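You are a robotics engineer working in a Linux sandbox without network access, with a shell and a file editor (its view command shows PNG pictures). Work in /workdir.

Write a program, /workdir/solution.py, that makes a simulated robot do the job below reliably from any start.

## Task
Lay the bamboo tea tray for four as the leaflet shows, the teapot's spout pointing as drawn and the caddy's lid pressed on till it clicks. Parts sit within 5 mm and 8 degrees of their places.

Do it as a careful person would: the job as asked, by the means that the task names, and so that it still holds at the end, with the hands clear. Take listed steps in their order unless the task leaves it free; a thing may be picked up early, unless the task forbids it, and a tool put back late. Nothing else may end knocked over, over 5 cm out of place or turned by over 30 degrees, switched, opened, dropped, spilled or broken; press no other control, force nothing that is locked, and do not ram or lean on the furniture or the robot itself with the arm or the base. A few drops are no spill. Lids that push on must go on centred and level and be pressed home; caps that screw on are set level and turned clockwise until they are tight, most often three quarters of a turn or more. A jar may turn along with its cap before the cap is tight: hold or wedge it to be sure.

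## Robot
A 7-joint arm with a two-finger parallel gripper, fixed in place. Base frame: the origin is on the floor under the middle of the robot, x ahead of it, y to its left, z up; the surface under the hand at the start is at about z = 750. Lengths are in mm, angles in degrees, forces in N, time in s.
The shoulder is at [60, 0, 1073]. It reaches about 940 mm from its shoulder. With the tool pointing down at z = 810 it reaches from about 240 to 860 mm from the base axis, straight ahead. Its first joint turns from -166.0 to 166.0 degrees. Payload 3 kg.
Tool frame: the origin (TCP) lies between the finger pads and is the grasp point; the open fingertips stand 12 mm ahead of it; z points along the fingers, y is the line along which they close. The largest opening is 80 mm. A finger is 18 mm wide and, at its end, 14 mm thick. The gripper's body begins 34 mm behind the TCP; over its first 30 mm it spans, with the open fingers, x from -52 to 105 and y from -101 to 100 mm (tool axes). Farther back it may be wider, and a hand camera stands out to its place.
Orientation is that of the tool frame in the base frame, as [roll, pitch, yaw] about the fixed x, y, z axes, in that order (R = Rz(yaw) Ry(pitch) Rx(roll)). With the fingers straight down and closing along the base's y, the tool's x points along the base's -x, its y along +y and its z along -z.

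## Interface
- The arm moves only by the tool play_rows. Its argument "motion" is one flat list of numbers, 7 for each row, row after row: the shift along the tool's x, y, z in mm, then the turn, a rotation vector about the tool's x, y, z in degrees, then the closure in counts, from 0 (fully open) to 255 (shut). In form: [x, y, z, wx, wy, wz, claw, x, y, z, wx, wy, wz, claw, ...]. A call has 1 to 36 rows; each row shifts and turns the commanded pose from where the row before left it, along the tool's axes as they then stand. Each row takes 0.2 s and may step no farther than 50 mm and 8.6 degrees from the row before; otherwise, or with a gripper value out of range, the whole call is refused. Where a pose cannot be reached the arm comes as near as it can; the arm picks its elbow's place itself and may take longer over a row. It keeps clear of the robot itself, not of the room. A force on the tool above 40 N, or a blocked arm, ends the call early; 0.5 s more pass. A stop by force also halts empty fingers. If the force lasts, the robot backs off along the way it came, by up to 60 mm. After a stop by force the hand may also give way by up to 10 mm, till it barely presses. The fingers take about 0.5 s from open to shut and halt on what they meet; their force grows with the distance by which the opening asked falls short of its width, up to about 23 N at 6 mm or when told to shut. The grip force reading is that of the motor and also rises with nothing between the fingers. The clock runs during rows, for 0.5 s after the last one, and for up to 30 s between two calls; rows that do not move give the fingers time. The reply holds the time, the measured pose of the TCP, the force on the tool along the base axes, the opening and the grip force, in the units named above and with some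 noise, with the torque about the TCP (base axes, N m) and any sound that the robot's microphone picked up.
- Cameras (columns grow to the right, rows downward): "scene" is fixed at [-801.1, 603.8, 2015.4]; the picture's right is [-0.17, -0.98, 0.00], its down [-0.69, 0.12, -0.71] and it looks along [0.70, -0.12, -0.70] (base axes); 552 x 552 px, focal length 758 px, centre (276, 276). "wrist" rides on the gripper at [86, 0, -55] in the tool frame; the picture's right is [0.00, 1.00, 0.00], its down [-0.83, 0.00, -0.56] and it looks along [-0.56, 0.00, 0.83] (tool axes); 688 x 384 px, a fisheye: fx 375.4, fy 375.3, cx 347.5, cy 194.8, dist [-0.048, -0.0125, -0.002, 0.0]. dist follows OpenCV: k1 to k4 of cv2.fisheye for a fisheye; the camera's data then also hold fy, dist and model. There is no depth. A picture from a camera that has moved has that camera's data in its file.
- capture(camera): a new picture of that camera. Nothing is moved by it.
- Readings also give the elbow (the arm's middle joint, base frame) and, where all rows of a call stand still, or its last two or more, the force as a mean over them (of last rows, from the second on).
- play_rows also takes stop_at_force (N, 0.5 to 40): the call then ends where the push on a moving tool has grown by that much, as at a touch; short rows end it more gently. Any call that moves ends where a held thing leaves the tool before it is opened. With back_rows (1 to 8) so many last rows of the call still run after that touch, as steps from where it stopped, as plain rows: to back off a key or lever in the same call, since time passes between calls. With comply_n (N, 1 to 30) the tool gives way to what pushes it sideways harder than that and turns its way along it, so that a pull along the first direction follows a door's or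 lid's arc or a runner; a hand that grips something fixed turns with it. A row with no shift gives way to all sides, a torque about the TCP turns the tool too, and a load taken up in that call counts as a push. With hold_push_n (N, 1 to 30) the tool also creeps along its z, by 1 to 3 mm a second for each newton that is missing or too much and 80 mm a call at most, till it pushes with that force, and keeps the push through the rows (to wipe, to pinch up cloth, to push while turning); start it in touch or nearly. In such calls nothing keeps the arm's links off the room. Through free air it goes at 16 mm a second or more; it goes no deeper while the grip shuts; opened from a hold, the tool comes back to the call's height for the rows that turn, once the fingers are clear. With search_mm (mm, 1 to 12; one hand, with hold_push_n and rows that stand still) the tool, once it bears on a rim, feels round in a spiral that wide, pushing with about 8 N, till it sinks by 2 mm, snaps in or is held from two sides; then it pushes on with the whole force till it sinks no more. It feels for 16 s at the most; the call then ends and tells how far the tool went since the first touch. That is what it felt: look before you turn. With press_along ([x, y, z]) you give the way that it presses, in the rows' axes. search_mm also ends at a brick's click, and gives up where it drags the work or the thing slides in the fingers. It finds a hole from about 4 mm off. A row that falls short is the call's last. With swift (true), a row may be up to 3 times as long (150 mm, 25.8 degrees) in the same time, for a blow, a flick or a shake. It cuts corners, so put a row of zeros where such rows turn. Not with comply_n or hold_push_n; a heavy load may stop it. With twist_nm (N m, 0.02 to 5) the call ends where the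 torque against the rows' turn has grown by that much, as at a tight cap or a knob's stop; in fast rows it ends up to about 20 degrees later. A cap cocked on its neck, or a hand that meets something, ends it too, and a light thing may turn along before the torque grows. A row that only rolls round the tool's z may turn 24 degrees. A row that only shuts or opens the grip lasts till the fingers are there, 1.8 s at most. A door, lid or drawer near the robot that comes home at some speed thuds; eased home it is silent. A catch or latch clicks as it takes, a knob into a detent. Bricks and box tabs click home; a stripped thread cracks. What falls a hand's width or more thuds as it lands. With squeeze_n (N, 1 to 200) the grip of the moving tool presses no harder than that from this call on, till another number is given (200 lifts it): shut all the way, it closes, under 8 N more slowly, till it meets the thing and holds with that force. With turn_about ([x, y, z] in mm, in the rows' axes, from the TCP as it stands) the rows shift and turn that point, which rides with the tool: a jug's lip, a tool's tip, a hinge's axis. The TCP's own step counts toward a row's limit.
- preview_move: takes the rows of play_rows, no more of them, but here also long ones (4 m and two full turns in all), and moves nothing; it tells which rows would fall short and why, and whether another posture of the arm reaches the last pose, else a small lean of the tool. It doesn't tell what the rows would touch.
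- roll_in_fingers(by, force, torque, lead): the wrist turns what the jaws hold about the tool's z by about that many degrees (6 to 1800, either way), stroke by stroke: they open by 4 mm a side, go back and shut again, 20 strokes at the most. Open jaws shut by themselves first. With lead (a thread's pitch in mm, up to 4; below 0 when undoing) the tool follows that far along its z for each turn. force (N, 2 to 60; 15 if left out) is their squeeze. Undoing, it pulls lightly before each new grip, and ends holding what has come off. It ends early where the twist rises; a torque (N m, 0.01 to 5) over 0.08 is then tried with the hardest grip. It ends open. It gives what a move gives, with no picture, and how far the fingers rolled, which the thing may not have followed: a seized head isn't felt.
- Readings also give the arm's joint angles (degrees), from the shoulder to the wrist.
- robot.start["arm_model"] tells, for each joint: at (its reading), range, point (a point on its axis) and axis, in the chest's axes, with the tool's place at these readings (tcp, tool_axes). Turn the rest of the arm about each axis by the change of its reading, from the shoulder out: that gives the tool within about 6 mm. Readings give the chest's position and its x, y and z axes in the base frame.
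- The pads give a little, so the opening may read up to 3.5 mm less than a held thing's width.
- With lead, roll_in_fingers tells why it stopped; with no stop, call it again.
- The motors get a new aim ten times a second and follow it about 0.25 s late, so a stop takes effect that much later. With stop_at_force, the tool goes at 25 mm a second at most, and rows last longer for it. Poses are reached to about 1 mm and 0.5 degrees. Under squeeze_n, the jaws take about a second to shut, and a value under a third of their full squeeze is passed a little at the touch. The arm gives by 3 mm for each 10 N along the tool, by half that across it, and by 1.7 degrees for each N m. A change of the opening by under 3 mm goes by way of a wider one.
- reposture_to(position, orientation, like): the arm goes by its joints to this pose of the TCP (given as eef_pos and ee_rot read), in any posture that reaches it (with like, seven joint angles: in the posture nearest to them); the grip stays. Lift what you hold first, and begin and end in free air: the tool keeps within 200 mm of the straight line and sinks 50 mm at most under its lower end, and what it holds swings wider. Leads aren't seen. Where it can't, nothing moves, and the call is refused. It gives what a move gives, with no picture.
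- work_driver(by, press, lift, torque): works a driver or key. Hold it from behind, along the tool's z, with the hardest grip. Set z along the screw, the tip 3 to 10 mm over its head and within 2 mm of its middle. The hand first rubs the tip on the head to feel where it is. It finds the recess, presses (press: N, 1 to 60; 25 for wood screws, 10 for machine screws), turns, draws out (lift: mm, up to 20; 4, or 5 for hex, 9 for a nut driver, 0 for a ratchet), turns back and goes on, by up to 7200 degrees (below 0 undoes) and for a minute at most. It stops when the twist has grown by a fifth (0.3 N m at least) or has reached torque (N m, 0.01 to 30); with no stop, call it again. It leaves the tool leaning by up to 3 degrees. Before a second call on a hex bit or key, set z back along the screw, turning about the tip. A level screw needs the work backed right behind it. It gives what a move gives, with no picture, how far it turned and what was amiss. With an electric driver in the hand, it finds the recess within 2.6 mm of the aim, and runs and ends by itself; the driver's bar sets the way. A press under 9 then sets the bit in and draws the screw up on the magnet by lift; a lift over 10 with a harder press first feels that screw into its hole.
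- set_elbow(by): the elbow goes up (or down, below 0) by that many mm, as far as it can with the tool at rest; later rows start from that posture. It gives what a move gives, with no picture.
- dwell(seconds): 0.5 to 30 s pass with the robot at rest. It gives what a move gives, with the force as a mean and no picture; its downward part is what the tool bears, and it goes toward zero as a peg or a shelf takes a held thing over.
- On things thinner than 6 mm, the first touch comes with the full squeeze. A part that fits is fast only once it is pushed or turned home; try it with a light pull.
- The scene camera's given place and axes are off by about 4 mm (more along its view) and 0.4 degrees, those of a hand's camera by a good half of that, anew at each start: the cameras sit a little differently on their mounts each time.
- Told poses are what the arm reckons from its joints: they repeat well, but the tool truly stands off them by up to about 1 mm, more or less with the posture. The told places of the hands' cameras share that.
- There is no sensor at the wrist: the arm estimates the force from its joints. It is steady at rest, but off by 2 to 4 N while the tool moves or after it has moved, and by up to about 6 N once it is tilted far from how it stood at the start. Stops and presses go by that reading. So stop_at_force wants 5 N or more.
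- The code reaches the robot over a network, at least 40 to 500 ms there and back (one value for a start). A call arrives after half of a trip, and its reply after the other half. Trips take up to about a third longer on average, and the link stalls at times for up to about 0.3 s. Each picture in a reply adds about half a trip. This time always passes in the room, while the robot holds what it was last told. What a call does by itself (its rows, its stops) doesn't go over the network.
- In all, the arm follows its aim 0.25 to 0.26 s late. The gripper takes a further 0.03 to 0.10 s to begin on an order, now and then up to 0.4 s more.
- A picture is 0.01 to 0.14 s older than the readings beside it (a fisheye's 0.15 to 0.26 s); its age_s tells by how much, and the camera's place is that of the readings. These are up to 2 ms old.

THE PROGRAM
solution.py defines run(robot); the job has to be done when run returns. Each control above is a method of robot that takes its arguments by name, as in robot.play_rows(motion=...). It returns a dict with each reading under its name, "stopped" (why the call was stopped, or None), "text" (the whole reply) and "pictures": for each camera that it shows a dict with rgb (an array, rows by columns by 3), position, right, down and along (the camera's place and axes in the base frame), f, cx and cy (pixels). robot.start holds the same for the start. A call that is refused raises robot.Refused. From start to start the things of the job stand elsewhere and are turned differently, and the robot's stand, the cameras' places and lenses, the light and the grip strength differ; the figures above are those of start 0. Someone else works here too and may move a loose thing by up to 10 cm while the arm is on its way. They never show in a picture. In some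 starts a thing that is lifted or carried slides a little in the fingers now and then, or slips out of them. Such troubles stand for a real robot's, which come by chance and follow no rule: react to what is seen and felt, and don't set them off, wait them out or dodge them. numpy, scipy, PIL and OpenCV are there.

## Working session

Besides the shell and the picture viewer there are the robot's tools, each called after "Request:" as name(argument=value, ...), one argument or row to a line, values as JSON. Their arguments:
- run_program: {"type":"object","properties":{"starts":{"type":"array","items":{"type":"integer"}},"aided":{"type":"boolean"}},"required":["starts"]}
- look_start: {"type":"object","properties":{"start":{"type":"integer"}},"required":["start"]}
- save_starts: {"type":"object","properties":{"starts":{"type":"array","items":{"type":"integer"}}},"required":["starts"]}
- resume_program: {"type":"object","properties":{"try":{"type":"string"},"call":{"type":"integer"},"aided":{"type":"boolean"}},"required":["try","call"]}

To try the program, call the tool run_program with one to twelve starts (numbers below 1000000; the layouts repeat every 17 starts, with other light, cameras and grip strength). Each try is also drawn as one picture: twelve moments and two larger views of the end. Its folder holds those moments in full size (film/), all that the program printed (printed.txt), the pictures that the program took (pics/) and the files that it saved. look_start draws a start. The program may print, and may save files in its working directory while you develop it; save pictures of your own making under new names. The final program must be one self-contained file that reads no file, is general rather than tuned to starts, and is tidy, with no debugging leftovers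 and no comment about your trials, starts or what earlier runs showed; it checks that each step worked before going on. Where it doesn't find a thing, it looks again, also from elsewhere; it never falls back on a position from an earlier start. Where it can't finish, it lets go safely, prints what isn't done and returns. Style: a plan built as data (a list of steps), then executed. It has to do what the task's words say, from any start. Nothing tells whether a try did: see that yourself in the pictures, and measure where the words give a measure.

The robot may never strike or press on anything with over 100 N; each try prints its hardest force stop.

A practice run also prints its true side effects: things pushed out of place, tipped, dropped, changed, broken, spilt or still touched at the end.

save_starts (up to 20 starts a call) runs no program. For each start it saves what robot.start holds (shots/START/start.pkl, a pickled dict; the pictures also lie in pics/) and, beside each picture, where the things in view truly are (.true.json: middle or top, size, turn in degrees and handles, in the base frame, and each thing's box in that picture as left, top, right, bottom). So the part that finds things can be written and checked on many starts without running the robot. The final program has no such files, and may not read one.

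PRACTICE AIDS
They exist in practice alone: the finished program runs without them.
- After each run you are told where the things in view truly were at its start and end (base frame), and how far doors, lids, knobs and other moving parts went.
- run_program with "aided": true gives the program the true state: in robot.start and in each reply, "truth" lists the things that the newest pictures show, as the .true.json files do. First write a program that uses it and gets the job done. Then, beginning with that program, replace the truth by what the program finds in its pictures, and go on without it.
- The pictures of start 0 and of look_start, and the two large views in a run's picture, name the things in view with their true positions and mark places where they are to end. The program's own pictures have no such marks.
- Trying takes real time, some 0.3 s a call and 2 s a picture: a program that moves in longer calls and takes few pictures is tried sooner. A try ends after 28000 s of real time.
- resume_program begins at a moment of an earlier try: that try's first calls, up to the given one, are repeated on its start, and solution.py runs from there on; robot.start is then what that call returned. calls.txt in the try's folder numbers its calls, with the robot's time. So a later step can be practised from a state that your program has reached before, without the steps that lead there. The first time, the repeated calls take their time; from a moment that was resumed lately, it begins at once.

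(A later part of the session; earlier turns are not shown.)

```bash
cd /workdir && cat src/b_vision.py
```

```text
# ---------------------------------------------------------------- pictures

CAMERA_SLANT = 34.2
NOMINAL_MOUNT = pose((85.6, 0, -54.5), (0, -CAMERA_SLANT, 0)) @ pose(turn=(0, 0, 90))
EDGE_STEP = 0.5  # pixels between the samples across an edge
FAINT_EDGE = 0.035  # change of log colour per pixel that counts as half an edge


def hand_boxes(opening):
    """Corner points of the convex pieces of the hand that its camera sees, in the tool frame."""
    gap = opening / 2
    pieces = [list(product((-20, 20), (y, y + 34), (-34, -50))) for y in range(-102, 102, 34)]
    for side in (-1, 1):
        def slab(half, inner, outer, z):
            return list(product((-half, half), (side * (gap + inner), side * (gap + outer)), (z,)))
        pieces.append(slab(10, -1, 15, 13) + slab(10, -1, 16, -8))
        pieces.append(slab(10, 0, 16, -5) + slab(12, 8, 29, -22) + slab(12, 8, 29, -36))
    return pieces


class View:
    """A picture of the hand camera, and that camera's pose (axes: right, down, along)."""

    def __init__(self, picture, tool, opening, mount=None):
        self.rgb = cv2.GaussianBlur(np.asarray(picture['rgb'], np.float32), (0, 0), 0.8)
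        self.focal = np.array([picture['f'], picture['fy']])
        self.centre = np.array([picture['cx'], picture['cy']])
        self.fisheye = np.array(picture['dist'])
        self.tool = tool
        self.frame = tool @ (NOMINAL_MOUNT if mount is None else mount)
        self.free = np.zeros(self.rgb.shape[:2], np.uint8)
        self.free[3:-3, 3:-3] = 1
        rows, columns = np.indices(self.free.shape)
        self.free[np.hypot(columns - self.centre[0], rows - self.centre[1]) > 0.95 * self.focal[0]] = 0
        for corners in hand_boxes(opening):
            hull = cv2.convexHull(self.project(apply(tool, corners)).astype(np.int32))
            cv2.fillConvexPoly(self.free, hull, 0)

    @property
    def eye(self):
        return self.frame[:3, 3]

    def project(self, points):
        local = (points - self.eye) @ self.frame[:3, :3]
        off_axis = np.hypot(local[..., 0], local[..., 1]) + 1e-9
        angle = np.minimum(np.arctan2(off_axis, local[..., 2]), 1.5)
        scale = angle * np.polyval([*self.fisheye[::-1], 1], angle * angle) / off_axis
        return local[..., :2] * scale[..., None] * self.focal + self.centre

    @staticmethod
    def sample(image, pixels, how=cv2.INTER_LINEAR):
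        if pixels.ndim == 2:
            return View.sample(image, pixels[:, None], how)[:, 0]
        if pixels.size == 0:
            return np.zeros(pixels.shape[:2] + image.shape[2:], image.dtype)
        return cv2.remap(image, np.clip(pixels, -9, 9999).astype(np.float32), None, how)

    def shows(self, pixels):
        return self.sample(self.free, pixels, cv2.INTER_NEAREST) > 0

    @cached_property
    def tone(self):
        return np.log(self.rgb + 16)

    @cached_property
    def white(self):
        """The tone of the table: that of the brighter among the pale pixels."""
        tones = self.tone[self.free > 0][::7]
        pale = tones[(abs(tones[:, 0] - tones[:, 1] + 0.05) < 0.2) & (abs(tones[:, 1] - tones[:, 2] + 0.1) < 0.2)]
        tones = pale if len(pale) > 200 else tones
        return np.median(tones[tones[:, 1] >= np.percentile(tones[:, 1], 40)], 0)

    @cached_property
    def yellow(self):
        yellow = self.tone @ np.float32([0.4, 0.6, -1])
        return yellow - np.percentile(yellow, 20)

    @cached_property
    def slopes(self):
        """Per pixel, summed over the colours: the gradient's xx, xy and yy products."""
        level = 32 * (cv2.GaussianBlur(self.rgb, (0, 0), 8) + 16)
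        dx, dy = cv2.Scharr(self.rgb, -1, 1, 0) / level, cv2.Scharr(self.rgb, -1, 0, 1) / level
        return np.stack([(dx * dx).sum(2), (dx * dy).sum(2), (dy * dy).sum(2)], -1)

    def edges(self, points, tangents, reach):
        """Look for edges up to `reach` pixels to either side of the outline points that the picture shows.

        Gives those points, their pixels of travel across the edge per millimetre of shift, and for each a row of
        edge strengths (0 to 1) with the offsets at which they lie.
        """
        pixels = self.project(points)
        seen = self.shows(pixels)
        points, tangents, pixels = points[seen], tangents[seen], pixels[seen]
        along = unit(self.project(points + 0.1 * tangents) - pixels)
        across = np.stack([along[:, 1], -along[:, 0]], 1)
        gain = np.stack([((self.project(points + 0.1 * axis) - pixels) * across).sum(1) * 10 for axis in np.eye(3)], 1)
        offsets = np.arange(-round(reach / EDGE_STEP), round(reach / EDGE_STEP) + 1) * EDGE_STEP
        line = pixels[:, None] + offsets[:, None] * across[:, None]
        xx, xy, yy = np.moveaxis(self.sample(self.slopes, line, cv2.INTER_CUBIC), -1, 0)
        nx, ny = across[:, :1], across[:, 1:]
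        power = np.maximum(xx * nx * nx + 2 * xy * nx * ny + yy * ny * ny, 0)
        askew = np.maximum(xx + yy - power, 0)
        size = np.sqrt(power)
        before, after = np.roll(size, 1, 1), np.roll(size, -1, 1)
        peak = (size > before) & (size >= after) & self.shows(line)
        peak[:, [0, -1]] = False
        strength = peak * power / (power + 8 * askew + FAINT_EDGE ** 2)
        between = 0.5 * (after - before) / np.maximum(2 * size - before - after, 1e-9)
        return points, gain, strength, offsets + EDGE_STEP * np.clip(between, -0.5, 0.5)


# ---------------------------------------------------------------- outlines


def hidden(kind, points, eye, start=1.0, length=90.0, pace=0.75):
    """Which points the part's own solid hides from the eye; all in the part's frame."""
    rays = points[:, None] + unit(eye - points)[:, None] * np.arange(start, length, pace)[:, None]
    rows = np.clip(rays[..., 2] * 4 + 4.5, 0, kind.section.shape[0] - 1).astype(int)
    columns = np.minimum(np.hypot(rays[..., 0], rays[..., 1]) * 4 + 0.5, kind.section.shape[1] - 1).astype(int)
    return kind.section[rows, columns].any(1)


def tube_lines(kind, pace=2.0):
    """Points along the middle of the spout and the handle, with their directions and radii."""
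    points, directions, radii = [], [], []
    for radius, line in kind.tubes:
        corners = np.insert(np.array(line, float), 1, 0, axis=1)
        for a, b in zip(corners, corners[1:]):
            for share in np.arange(0, 1, pace / np.linalg.norm(b - a)):
                points.append(a + share * (b - a))
                directions.append(unit(b - a))
                radii.append(radius)
    return np.reshape(points, (-1, 3)), np.reshape(directions, (-1, 3)), np.array(radii)


def body_outline(kind, eye):
    """Points and tangents of the silhouette and creases that show from the eye, in the part's frame."""
    r, z, crease = kind.shape.T
    dr, dz = np.diff(r), np.diff(z)
    out = spokes(60)
    facing = dz[:, None] * (out @ eye - r[:-1, None]) - (dr * (eye[2] - z[:-1]))[:, None] > 0
    points, tangents = [], []
    for k in range(1, len(r) - 1):
        convex = dr[k - 1] * dz[k] > dz[k - 1] * dr[k]
        edge = (convex & (facing[k - 1] != facing[k])) | (facing[k - 1] & facing[k] & (crease[k] > 0))
        points.append(out[edge] * r[k] + UP * z[k])
        tangents.append(out[edge][:, [1, 0, 2]] * (-1, 1, 0))
    for k in np.flatnonzero(dz > 3):
        cosine = (r[k] + dr[k] * (eye[2] - z[k]) / dz[k]) / (np.hypot(*eye[:2]) + 1e-6)
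        if abs(cosine) < 1:
            shares = np.arange(1.5, dz[k], 3)[:, None] / dz[k]
            for angle in np.arctan2(eye[1], eye[0]) + np.arccos(cosine) * np.array([-1, 1]):
                side = np.array([np.cos(angle), np.sin(angle), 0])
                points.append(side * (r[k] + shares * dr[k]) + UP * (z[k] + shares * dz[k]))
                tangents.append(np.tile(unit(side * dr[k] + UP * dz[k]), (len(shares), 1)))
    points, tangents = np.vstack(points), np.vstack(tangents)
    seen = ~hidden(kind, points, eye)
    return points[seen], tangents[seen]


def tube_outline(kind, eye):
    """The same for spout and handle, leaving out what is seen end on."""
    middle, directions, radii = tube_lines(kind)
    aside = np.cross(directions, unit(eye - middle))
    points = np.vstack([middle + side * unit(aside) * radii[:, None] for side in (1, -1)])
    seen = np.tile(np.linalg.norm(aside, axis=1) > 0.4, 2) & ~hidden(kind, points, eye)
    return points[seen], np.tile(directions, (2, 1))[seen]


def part_outline(kind, eye):
    return tuple(np.vstack(rows) for rows in zip(body_outline(kind, eye), tube_outline(kind, eye)))


def tray_outline(eye):
    """Points and tangents of the slots, and of those edges of the tray's top whose wall is out of sight."""
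    rims = [(np.array([x, y, 0]) + radius * spokes(40), spokes(40)) for x, y, radius in RECESSES.values()]
    for side, (axis, other) in product((-1, 1), ((0, 1), (1, 0))):
        line = np.zeros((24, 3))
        line[:, axis] = side * TRAY_HALF[axis]
        line[:, other] = np.linspace(-0.95, 0.95, 24) * TRAY_HALF[other]
        rims.append((line, np.tile(-side * np.eye(3)[axis], (24, 1))))
    points, towards_wood = (np.vstack(rows) for rows in zip(*rims))
    clean = ((eye - points) * towards_wood).sum(1) > 0
    slots = np.array([(x + side, y, 0) for x in np.linspace(-150, 150, 25) for side in (-1.5, 1.5) for y in (-21, -13)])
    return (np.vstack([points[clean], slots]),
            np.vstack([np.cross(UP, towards_wood[clean]), np.tile([0.0, 1.0, 0.0], (len(slots), 1))]))


def unobstructed(points, eye, others):
    """Which points none of the other parts hides from the eye."""
    clear = np.ones(len(points), bool)
    for other in others:
        into = inverse(other.pose)
        local, local_eye = apply(into, points), apply(into, eye)
        rays = unit(local_eye - local)
        to_middle = UP * other.kind.height / 2 - local
        ahead = (to_middle * rays).sum(1)
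        bound = np.hypot(other.kind.radius, other.kind.height / 2)
        near = (np.linalg.norm(to_middle - ahead[:, None] * rays, axis=1) < bound) & (ahead > -bound)
        if near.any():
            entry = local[near] + rays[near] * np.maximum(ahead[near] - bound, 0)[:, None]
            clear[near] &= ~hidden(other.kind, entry, local_eye, length=2 * bound, pace=1.0)
    return clear


# ---------------------------------------------------------------- fitting

Fit = namedtuple('Fit', 'pose support count')  # the share of the outline's points that lie on edges, and their number


def evidence(count, support):
    """For choosing among poses that show more or less outline: points add to it if they fit about as well as the rest."""
    return count * max(support, 0) ** 2.5


def twist_gain(points, gain, frame):
    """Pixels of edge travel per millimetre of shift along, and per degree of turn about, the frame's axes."""
    turning = np.radians(np.cross(points - frame[:3, 3], gain))
    return np.hstack([gain @ frame[:3, :3], turning @ frame[:3, :3]])


def nearest_edges(strength, offsets, travel, width):
    pull = strength * np.exp(-0.5 * ((offsets - travel[:, None]) / width) ** 2)
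    best = (np.arange(len(pull)), pull.argmax(1))
    return pull[best], offsets[best]


def settle(gain, strength, offsets, change, expected, spread, widths):
    """The change of parameters that draws an outline onto its nearest edges, and each point's support then."""
    stiffness = np.diag(1 / np.square(spread))
    for width in widths:
        weight, target = nearest_edges(strength, offsets, gain @ change, width)
        weighted = gain.T * weight / 2
        change = np.linalg.solve(weighted @ gain + stiffness, weighted @ target + stiffness @ expected)
    return change, nearest_edges(strength, offsets, gain @ change, widths[-1])[0]


def best_trial(gain, strength, trials, width):
    """Of the trial changes, the one that lays the outline on most edges."""
    response = np.minimum(gaussian_filter1d(strength, width / EDGE_STEP, axis=1) * width / EDGE_STEP * 2.5, 1)
    response[:, [0, -1]] = 0
    columns = np.rint(trials @ gain.T / EDGE_STEP).astype(int) + response.shape[1] // 2
    return trials[response[np.arange(len(gain)), np.clip(columns, 0, response.shape[1] - 1)].sum(1).argmax()]


def outline_edges(view, outline, frame, reach, others=()):
    points, tangents = outline(apply(inverse(frame), view.eye))
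    points, tangents = apply(frame, points), tangents @ frame[:3, :3].T
    clear = unobstructed(points, view.eye, others)
    return view.edges(points[clear], tangents[clear], reach)


def trial_grid(*spans):
    """All combinations of six (half range, step) spans; None holds a parameter still."""
    axes = [[0.0] if span is None else np.arange(-span[0], span[0] + 1e-6, span[1]) for span in spans]
    return np.array(list(product(*axes, *[[0.0]] * (6 - len(spans)))))


def fit_pose(views, outline, guess, spread, trials=None, others=(), pivot=None):
    """Fit an outline to the views.

    The pose shifts along and turns about the axes of the pivot (by default its own), each by about its spread.
    """
    frame = guess if pivot is None else pivot
    offset = inverse(frame) @ guess
    total, support = np.zeros(6), 0.0
    scale = max(view.focal[0] / np.linalg.norm(view.eye - guess[:3, 3]) for view in views)
    for coarse in [True] * (trials is not None) + [False, False]:
        reach = 4 + (1.6 * scale * np.abs(trials).max() if coarse else 0)
        found = [outline_edges(view, outline, frame @ offset, reach, others) for view in views]
        points, gain, strength, offsets = (np.concatenate(rows) for rows in zip(*found))
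        if len(points) < 25:
            return Fit(guess, 0.0, 0)
        gain = twist_gain(points, gain, frame)
        width = max(1.0, 0.4 * scale)
        change = best_trial(gain, strength, trials, width) if coarse else np.zeros(6)
        change, support = settle(gain, strength, offsets, change, -total, spread, width * np.array([1.5, 1.2, 1, 1]))
        total += change
        frame = frame @ pose(change[:3], change[3:])
    return Fit(frame @ offset, float(support.mean()), len(support))


# ---------------------------------------------------------------- finding the tray

TRAY_SEEN = 0.55  # least share of the tray's outline that must lie on edges


def fit_tray(views, guess, others=()):
    trials = trial_grid((10, 1), (10, 1), None, None, None, (3, 0.5))
    return fit_pose(views, tray_outline, guess, (20, 20, 1.5, 0.01, 0.01, 10), trials, others)


def tray_guesses(view):
    """The likeliest rough poses of the tray, from the pattern of its yellow wood."""
    cell = 5.0
    grid = ground_grid(UP * (TABLE_Z + TRAY_HEIGHT), (950, 950), cell)
    pixels = view.project(grid)
    wood = np.clip((view.sample(view.yellow, pixels) - 0.33) / 0.1, -1, 1) * view.shows(pixels)
    patch = ground_grid(np.zeros(3), (225, 225), cell)
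    guesses = []
    for yaw in range(0, 360, 3):
        x, y, _ = np.moveaxis(apply(pose(turn=(0, 0, -yaw)), patch), -1, 0)
        outside = np.maximum(abs(x) - TRAY_HALF[0], abs(y) - TRAY_HALF[1])
        pattern = np.select([outside < 0, outside < 15], [1.0, -1.0]).astype(np.float32)
        for cx, cy, radius in RECESSES.values():
            pattern[np.hypot(x - cx, y - cy) < radius] = -1.5
        match = cv2.filter2D(wood, -1, pattern, borderType=cv2.BORDER_CONSTANT)
        guesses.append((float(match.max()), pose(grid[np.unravel_index(match.argmax(), match.shape)], (0, 0, yaw))))
    scores = np.array([score for score, _ in guesses])
    peaks = np.flatnonzero(scores == maximum_filter(scores, 9, mode='wrap'))
    return [guesses[k][1] for k in sorted(peaks, key=lambda k: -scores[k])[:4]]


def find_tray(view, load=()):
    """The tray's pose if the view shows it, else None. The parts on it are given in its own frame."""
    fits = [fit_tray([view], guess, [part.moved(guess) for part in load]) for guess in tray_guesses(view)]
    tray, support, _ = max(fits, key=lambda fit: fit.support)
    middles = apply(tray, [(x, y, 0) for x, y, _ in RECESSES.values()])
    return tray if support > TRAY_SEEN and view.shows(view.project(middles)).sum() >= 4 else None


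def calibrate(views, tray, mount):
    """Fit the tray's pose and the camera's pose on the hand together, from views all round the tray."""
    spread = np.array([10, 10, 0.02, 0.03, 0.03, 3, 1, 1, 2, 0.15, 0.15, 0.15])
    tray = raised(tray, TABLE_Z + TRAY_HEIGHT - tray[2, 3])
    total = np.zeros(12)
    for width in (4.0, 2.0, 1.2, 1.0):
        found = []
        for view in views:
            view.frame = view.tool @ mount
            points, gain, strength, offsets = outline_edges(view, tray_outline, tray, 3 * width)
            gain = np.hstack([twist_gain(points, gain, tray), -twist_gain(points, gain, view.frame)])
            found.append((gain, strength, offsets))
        gain, strength, offsets = (np.concatenate(rows) for rows in zip(*found))
        change, support = settle(gain, strength, offsets, np.zeros(12), -total, spread, [width] * 5)
        total += change
        tray, mount = tray @ pose(change[:3], change[3:6]), mount @ pose(change[6:9], change[9:])
    for view in views:
        view.frame = view.tool @ mount
    return tray, mount, float(support.mean())
```

```bash
cd /workdir && cat src/c_find.py
```

```text
# ---------------------------------------------------------------- finding the parts

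PART_SEEN = 0.3  # least merit of a part that is really there
BAMBOO_GLOW = (0.02, 0.2)  # the hue that the tray can lend to what stands on it
FALLEN = 22.0  # a part that leans more than this has to be stood up before it can be laid


@dataclass(eq=False)
class Part:
    kind: Kind
    pose: np.ndarray
    support: float = 0.0  # the share of its outline that lay on edges
    merit: float = 0.0  # that, less the doubt about its colour
    evidence: float = 0.0
    tries: int = 0  # how often the hand has set out to take it

    @property
    def foot(self):
        return self.pose[:3, 3]

    @property
    def middle(self):
        return apply(self.pose, UP * self.kind.height / 2)

    @property
    def skin(self):
        return apply(self.pose, self.kind.skin)

    @property
    def fallen(self):
        return lean_of(self.pose) > (FALLEN if self.kind.waists else 70)

    def moved(self, frame):
        return replace(self, pose=frame @ self.pose)

    def turned(self, axis):
        """The part, turned about its middle till its own axis points this way."""
        turn = turn_between(self.pose[:3, 2], axis + 1e-6 * self.pose[:3, 1])
        return replace(self, pose=turned_about(self.middle, turn, self.pose))

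    def overlaps(self, other):
        """Whether the two lie over one another, seen from above."""
        return apart(self.middle, other.middle) < 0.75 * (self.kind.radius + other.kind.radius)


def best_views(views, point, count=4):
    showing = [view for view in views if view.shows(view.project(point + 12 * spokes(4))).all()]
    return sorted(showing, key=lambda view: np.linalg.norm(view.eye - point))[:count]


def colour_of(part, views, others=()):
    """Brightness, red over green and green over blue of the part's swatches, against the table."""
    swatch = (part.kind.shape[1:, :2] + part.kind.shape[:-1, :2])[:4] / 2 if part.fallen else part.kind.swatch
    rings = np.vstack([spokes(24) * r + UP * z for r, z in swatch])
    tones = []
    for view in views:
        points = apply(part.pose, rings[~hidden(part.kind, rings, apply(inverse(part.pose), view.eye), start=2.0)])
        pixels = view.project(points[unobstructed(points, view.eye, others)])
        tones.append(view.sample(view.tone, pixels[view.shows(pixels)]) - view.white)
    red, green, blue = np.vstack(tones).T
    return np.median([(red + green + blue) / 3, red - green, green - blue], axis=1) if len(red) else np.full(3, 9.0)


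def colour_doubt(part, views, others=()):
    """0 for a colour that suits the part, growing as it strays. Glare and shade change strength more than hue."""
    brightness, *hue = colour_of(part, best_views(views, part.middle) or views, others)
    on_tray = part.skin[:, 2].min() > TABLE_Z + TRAY_HEIGHT / 2
    hues, own = hue - np.outer((0, 0.5, 1), BAMBOO_GLOW) * on_tray, np.array(part.kind.colour[1:])
    strengths = np.clip(hues @ own / (own @ own + 1e-6), 0.55, 1.5)
    stray = np.linalg.norm(hues - np.outer(strengths, own), axis=1).min()
    return 2 * max(stray - 0.06, 0) + 0.3 * max(abs(brightness - part.kind.colour[0]) - 0.45, 0)


def spout_turned(kind, frame, views, others, trust):
    """The fit, turned about its axis, in which spout and handle lie on clay-coloured pixels, the right way round.

    From in line with them the two look alike; `trust` is the evidence it takes to overrule the frame as given.
    """
    line = tube_lines(kind)[0]
    line = line[np.hypot(line[:, 0], line[:, 1]) > kind.radius + 6]
    yaws = np.arange(0, 360, 2)
    points = np.array([apply(frame @ pose(turn=(0, 0, yaw)), line) for yaw in yaws])
    scores = np.zeros(len(yaws))
    for view in views:
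        pixels = view.project(points)
        tone = view.sample(view.tone, pixels) - view.white
        redness = tone[..., 0] - tone[..., 1] - 0.4 * np.maximum(tone[..., 1] - tone[..., 2], 0)
        scores += (np.clip(redness - 0.1, -0.1, 0.1) * view.shows(pixels)).sum(1)
    best = yaws[gaussian_filter1d(scores, 1.5, mode='wrap').argmax()]
    fits = [fit_pose(views, partial(tube_outline, kind), frame @ pose(turn=(0, 0, yaw)), (0.2, 0.2, 0.2, 0.01, 0.01, 5),
                     trial_grid(*[None] * 5, (8, 0.5)), others) for yaw in (0, best, best + 180)]
    return max(fits, key=lambda fit: fit.support + trust * (fit.pose[:3, 0] @ frame[:3, 0] > 0.95))


def judged(kind, body, views, others, trust):
    """The part that has this fit of its body, with its spout found and its merit."""
    fits = [body]
    if kind.tubes and body.support > 0.25:
        fits.append(spout_turned(kind, body.pose, views, others, trust))
    part = Part(kind, fits[-1].pose, body.support)
    doubt = colour_doubt(part, views, others)
    part.merit = body.support - doubt
    part.evidence = sum(evidence(fit.count, fit.support - doubt) for fit in fits)
    return part


def fit_part(guess, views, others=(), span=4.0, rise=0.05, trust=0.25):
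    """The part that the views show within `span` of the guess, within about `rise` of its height, leaning like it."""
    views = best_views(views, guess.middle)
    if not views:
        return Part(guess.kind, guess.pose)
    trials = trial_grid((span, 0.5), (span, 0.5), (2, 2) if rise > 1 else None)
    fit = fit_pose(views, partial(body_outline, guess.kind), guess.pose, (10, 10, rise, 0.01, 0.01, 0.01), trials,
                   others, pivot=pose(guess.foot))
    return judged(guess.kind, fit, views, others, trust)


def fit_freely(guess, views, others=()):
    """The same for a part whose height and lean are not known well."""
    views = best_views(views, guess.middle)
    if not views:
        return Part(guess.kind, guess.pose)
    trials = trial_grid(*[(3, 1.5)] * 3, *[(10, 5)] * 2)
    fit = fit_pose(views, partial(body_outline, guess.kind), guess.pose, (8, 8, 8, 15, 15, 0.01), trials, others,
                   pivot=guess.pose @ pose(UP * guess.kind.height / 2))
    return judged(guess.kind, fit, views, others, 0)


def edge_flow(view, grid):
    """The edges that a view shows on a flat grid, as complex numbers at twice the angle of their normals."""
    pixels = view.project(grid)
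    flat = view.sample(view.tone, pixels)
    dx, dy = cv2.Scharr(flat, -1, 1, 0) / 32, cv2.Scharr(flat, -1, 0, 1) / 32
    xx, xy, yy = (dx * dx).sum(2), (dx * dy).sum(2), (dy * dy).sum(2)
    return view.shows(pixels) * (xx - yy + 2j * xy) / (xx + yy + (1.5 * FAINT_EDGE) ** 2)


def level_edges(views, grid):
    """The edges that the views agree on in a level grid; the steeper views count for more."""
    weights = [view.shows(view.project(grid)) * unit(view.eye - grid)[..., 2] ** 4 for view in views]
    return sum(weight * edge_flow(view, grid) for view, weight in zip(views, weights)) / (sum(weights) + 0.15)


def trace(flow, weight, normal):
    """How well a figure, given by the weights and normal angles of its cells, lies on edges at each place."""
    figure = weight * np.exp(2j * normal) / weight.sum()
    return sum(cv2.filter2D(part(flow).copy(), -1, part(figure).copy(), borderType=cv2.BORDER_CONSTANT)
               for part in (np.real, np.imag))


def rim_spots(rim, views, grid, cell):
    """Places on the grid of feet over which the views show a level circle like this rim, the clearest first."""
    radius, height = rim
    x, y, _ = np.moveaxis(ground_grid(0, [cell * np.ceil(radius / cell + 3)] * 2, cell), -1, 0)
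    ring = np.exp(-0.5 * ((np.hypot(x, y) - radius) / 1.3) ** 2)
    score = trace(level_edges(views, grid + UP * height), ring, np.arctan2(y, x))
    peaks = (score == maximum_filter(score, 7)) & (score > 0.12)
    return grid[peaks][np.argsort(-score[peaks])]


def find_parts(wanted, views, area, half, tray):
    """Search a level rectangle of feet round the tray for upright parts of the wanted kinds."""
    cell = 2.0
    grid = apply(area, ground_grid(0, half, cell))
    spots = {rim: rim_spots(rim, views, grid, cell) for rim in {kind.rim for kind in wanted}}
    candidates = []
    for kind in dict.fromkeys(wanted):
        rough = [Part(kind, pose(foot)) for foot in spots[kind.rim] if outside(tray, TRAY_HALF, foot) > 10][:45]
        rough = [part for part in rough if colour_doubt(part, views) < 0.3]
        candidates += [fit_part(part, views, rise=1.5, trust=0) for part in rough[:12 + 2 * wanted.count(kind)]]
    found, missing = [], list(wanted)
    for part in sorted(candidates, key=lambda part: -part.merit):
        if part.merit > PART_SEEN and part.kind in missing and not any(map(part.overlaps, found)):
            found.append(part)
            missing.remove(part.kind)
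    return found


# ---------------------------------------------------------------- finding a part that may lie in any way

SCREEN_CELL = 2.0
SCREEN_REACH = 26  # cells by which a part's middle may lie off the screen's, and its outline off its middle
ATTITUDES = [[pose(turn=lean * hinge) for hinge in spokes(1 + round(19 * np.sin(np.radians(lean))))]
             for lean in range(0, 181, 18)]


def on_screen(frame, distance, points):
    """Where an eye at this distance along the frame's z sees the points on its x-y plane, in complex cells."""
    x, y, z = np.moveaxis(apply(inverse(frame), points), -1, 0)
    return (x + 1j * y) * distance / (distance - z) / SCREEN_CELL


@lru_cache(maxsize=None)
def silhouette(kind, slant, distance):
    """Points and edge flow of a part's outline on a screen through its middle, seen at this angle from its axis."""
    frame = pose(UP * kind.height / 2, (0, -slant, 0))
    points, tangents = body_outline(kind, apply(frame, UP * distance))
    flat = on_screen(frame, distance, points[::2])
    along = on_screen(frame, distance, (points + 0.1 * tangents)[::2]) - flat
    return flat, -np.exp(2j * np.angle(along))


class Screen:
    """The edges that a view shows round a point, on a plane that faces it, less those of known parts."""

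    def __init__(self, view, centre, known):
        self.frame = pose(centre, turn_between(UP, view.eye - centre))
        self.distance = np.linalg.norm(view.eye - centre)
        grid = apply(self.frame, ground_grid(0, [2 * SCREEN_REACH * SCREEN_CELL] * 2, SCREEN_CELL))
        explained = np.zeros(grid.shape[:2], bool)
        explained[self.cells(on_screen(self.frame, self.distance, known), 2 * SCREEN_REACH)] = True
        flow = gaussian_filter(edge_flow(view, grid) * ~maximum_filter(explained, 3), 0.7).astype(np.complex64)
        self.windows = sliding_window_view(flow, [2 * SCREEN_REACH + 1] * 2)

    @staticmethod
    def cells(flat, reach):
        return tuple(np.clip(np.rint(side), -reach, reach).astype(int) + reach for side in (flat.imag, flat.real))

    def match(self, kind, attitudes, middles):
        """How well the part's outline lies on the edges, for each of its attitudes and each place of its middle."""
        places = self.cells(on_screen(self.frame, self.distance, middles), SCREEN_REACH)
        scores = []
        for attitude in attitudes:
            seen = inverse(self.frame) @ attitude
            points, flow = silhouette(kind, 5 * round(lean_of(seen) / 5), 50 * round(self.distance / 50))
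            spin = np.exp(1j * np.radians(bearing(seen[:3, 2])))
            weights = np.conj(flow * spin ** 2).astype(np.complex64) / len(flow)
            windows = self.windows[self.cells(points * spin, SCREEN_REACH)]
            scores.append(np.einsum('k,kij->ij', weights, windows).real[places])
        return np.array(scores)


def find_stray(kind, views, batches, room):
    """Likely poses of a part, the best first. The batches hold places, near one another, that it might rest on."""
    known = [(tray_outline, room.tray)] + [(partial(part_outline, part.kind), part.pose) for part in room.parts()]
    edges = {view: np.vstack([apply(frame, outline(apply(inverse(frame), view.eye))[0]) for outline, frame in known])
             for view in views}
    centring = pose(-UP * kind.height / 2)
    guesses = []
    for rests in batches:
        centre = rests.mean(0) + UP * 20
        screens = [Screen(view, centre, edges[view]) for view in best_views(views, centre, 3)]
        for attitudes in ATTITUDES if screens else ():
            middles = rests - UP * apply(attitudes[0] @ centring, kind.skin)[:, 2].min()
            scores = sum(screen.match(kind, attitudes, middles) for screen in screens) / (len(screens) + 3)
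            guesses += [(row.max(), middles[row.argmax()], attitude) for row, attitude in zip(scores, attitudes)]
    rough = []
    for _, middle, attitude in sorted(guesses, key=lambda guess: -guess[0])[:1500]:
        part = Part(kind, pose(middle) @ attitude @ centring)
        repeats = any(np.linalg.norm(other.middle - middle) < 15 and other.pose[:3, 2] @ attitude[:3, 2] > 0.88
                      for other in rough)
        if len(rough) < 30 and not repeats and colour_doubt(part, views) < 0.3:
            rough.append(part)
    return likeliest(rough, views, room)


def likeliest(guesses, views, room):
    """Those fits of the guesses that could be true, the best first."""
    fits = [fit_freely(guess, views, room.parts()) for guess in guesses]
    return sorted((part for part in fits if part.merit > PART_SEEN and room.bears(part)), key=lambda part: -part.evidence)


# ---------------------------------------------------------------- what else stands on the table

MAT_HALF = (125.0, 170.0)
MAT_RIM_HEIGHT = 11.0
LEAFLET_HALF_WIDTH = 210.0
LEAFLET_LENGTH = 307.0
LEAFLET_SLOPE = 60.0
LEAFLET_TRAYS = (((72, 18), (178, 18), (178, 86), (72, 86)), ((-87, 42), (17, 25), (36, 67), (-69, 80)),
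                 ((-197, 216), (-121, 203), (-106, 235), (-185, 248)))  # its three drawings in full colour


def find_mats(views, area, half):
    """Poses of the rimmed mats on which the parts are laid out."""
    cell = 2.5
    grid = apply(area, ground_grid(UP * (TABLE_Z + MAT_RIM_HEIGHT - area[2, 3]), half, cell))
    flow = level_edges(views, grid)
    patch = ground_grid(0, (220, 220), cell)
    yaws, scores = np.arange(-12, 12.5, 1.0), []
    for yaw in yaws:
        x, y = np.moveaxis(abs(apply(pose(turn=(0, 0, -yaw)), patch)[..., :2]) - MAT_HALF, -1, 0)
        rim = np.exp(-0.5 * ((np.maximum(x, y) + 3) / 2.5) ** 2)
        scores.append(trace(flow, rim, np.radians(yaw + 90 * (y > x))))
    best = np.max(scores, 0)
    peaks = (best == maximum_filter(best, 161)) & (best > 0.4)
    return [pose(place, (0, 0, bearing(area[:3, 0]) + yaw))
            for place, yaw in zip(grid[peaks], yaws[np.argmax(scores, 0)[peaks]])]


def find_leaflet(views, tray):
    """The leaflet's pose (x along its lower edge, z out of its face), from the trays drawn on it."""
    sheet = ground_grid(np.array([0, 130, 0]), (200, 120), 13).reshape(-1, 3)
    drawn = np.array([any(cv2.pointPolygonTest(np.float32(corners), (x, y), False) > 0 for corners in LEAFLET_TRAYS)
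                      for x, y, _ in sheet])
    used = (sheet[:, 1] < 105) | ((sheet[:, 0] < -90) & (sheet[:, 1] > 180))
    sheet, pattern = sheet[used], drawn[used] - drawn[used].mean()

    def standing(x, y, yaw):
        return tray @ pose((x, y, -TRAY_HEIGHT), (0, 0, yaw)) @ pose(turn=(LEAFLET_SLOPE, 0, 0))

    best = np.array([0.0, 230.0, 0.0])
    for spans in (((168, 14), (98, 14), (20, 5)), ((12, 3), (12, 3), (4, 1))):
        trials = best + trial_grid(*spans)[:, :3]
        points = np.array([apply(standing(*trial), sheet) for trial in trials])
        votes, count = np.zeros((2,) + points.shape[:2])
        for view in views:
            pixels = view.project(points)
            shown = view.shows(pixels)
            votes += shown * (np.clip(view.sample(view.yellow, pixels), 0.1, 0.35) - 0.2)
            count += shown
        best = trials[(votes / (count + 0.5) @ pattern).argmax()]
    return standing(*best)
```

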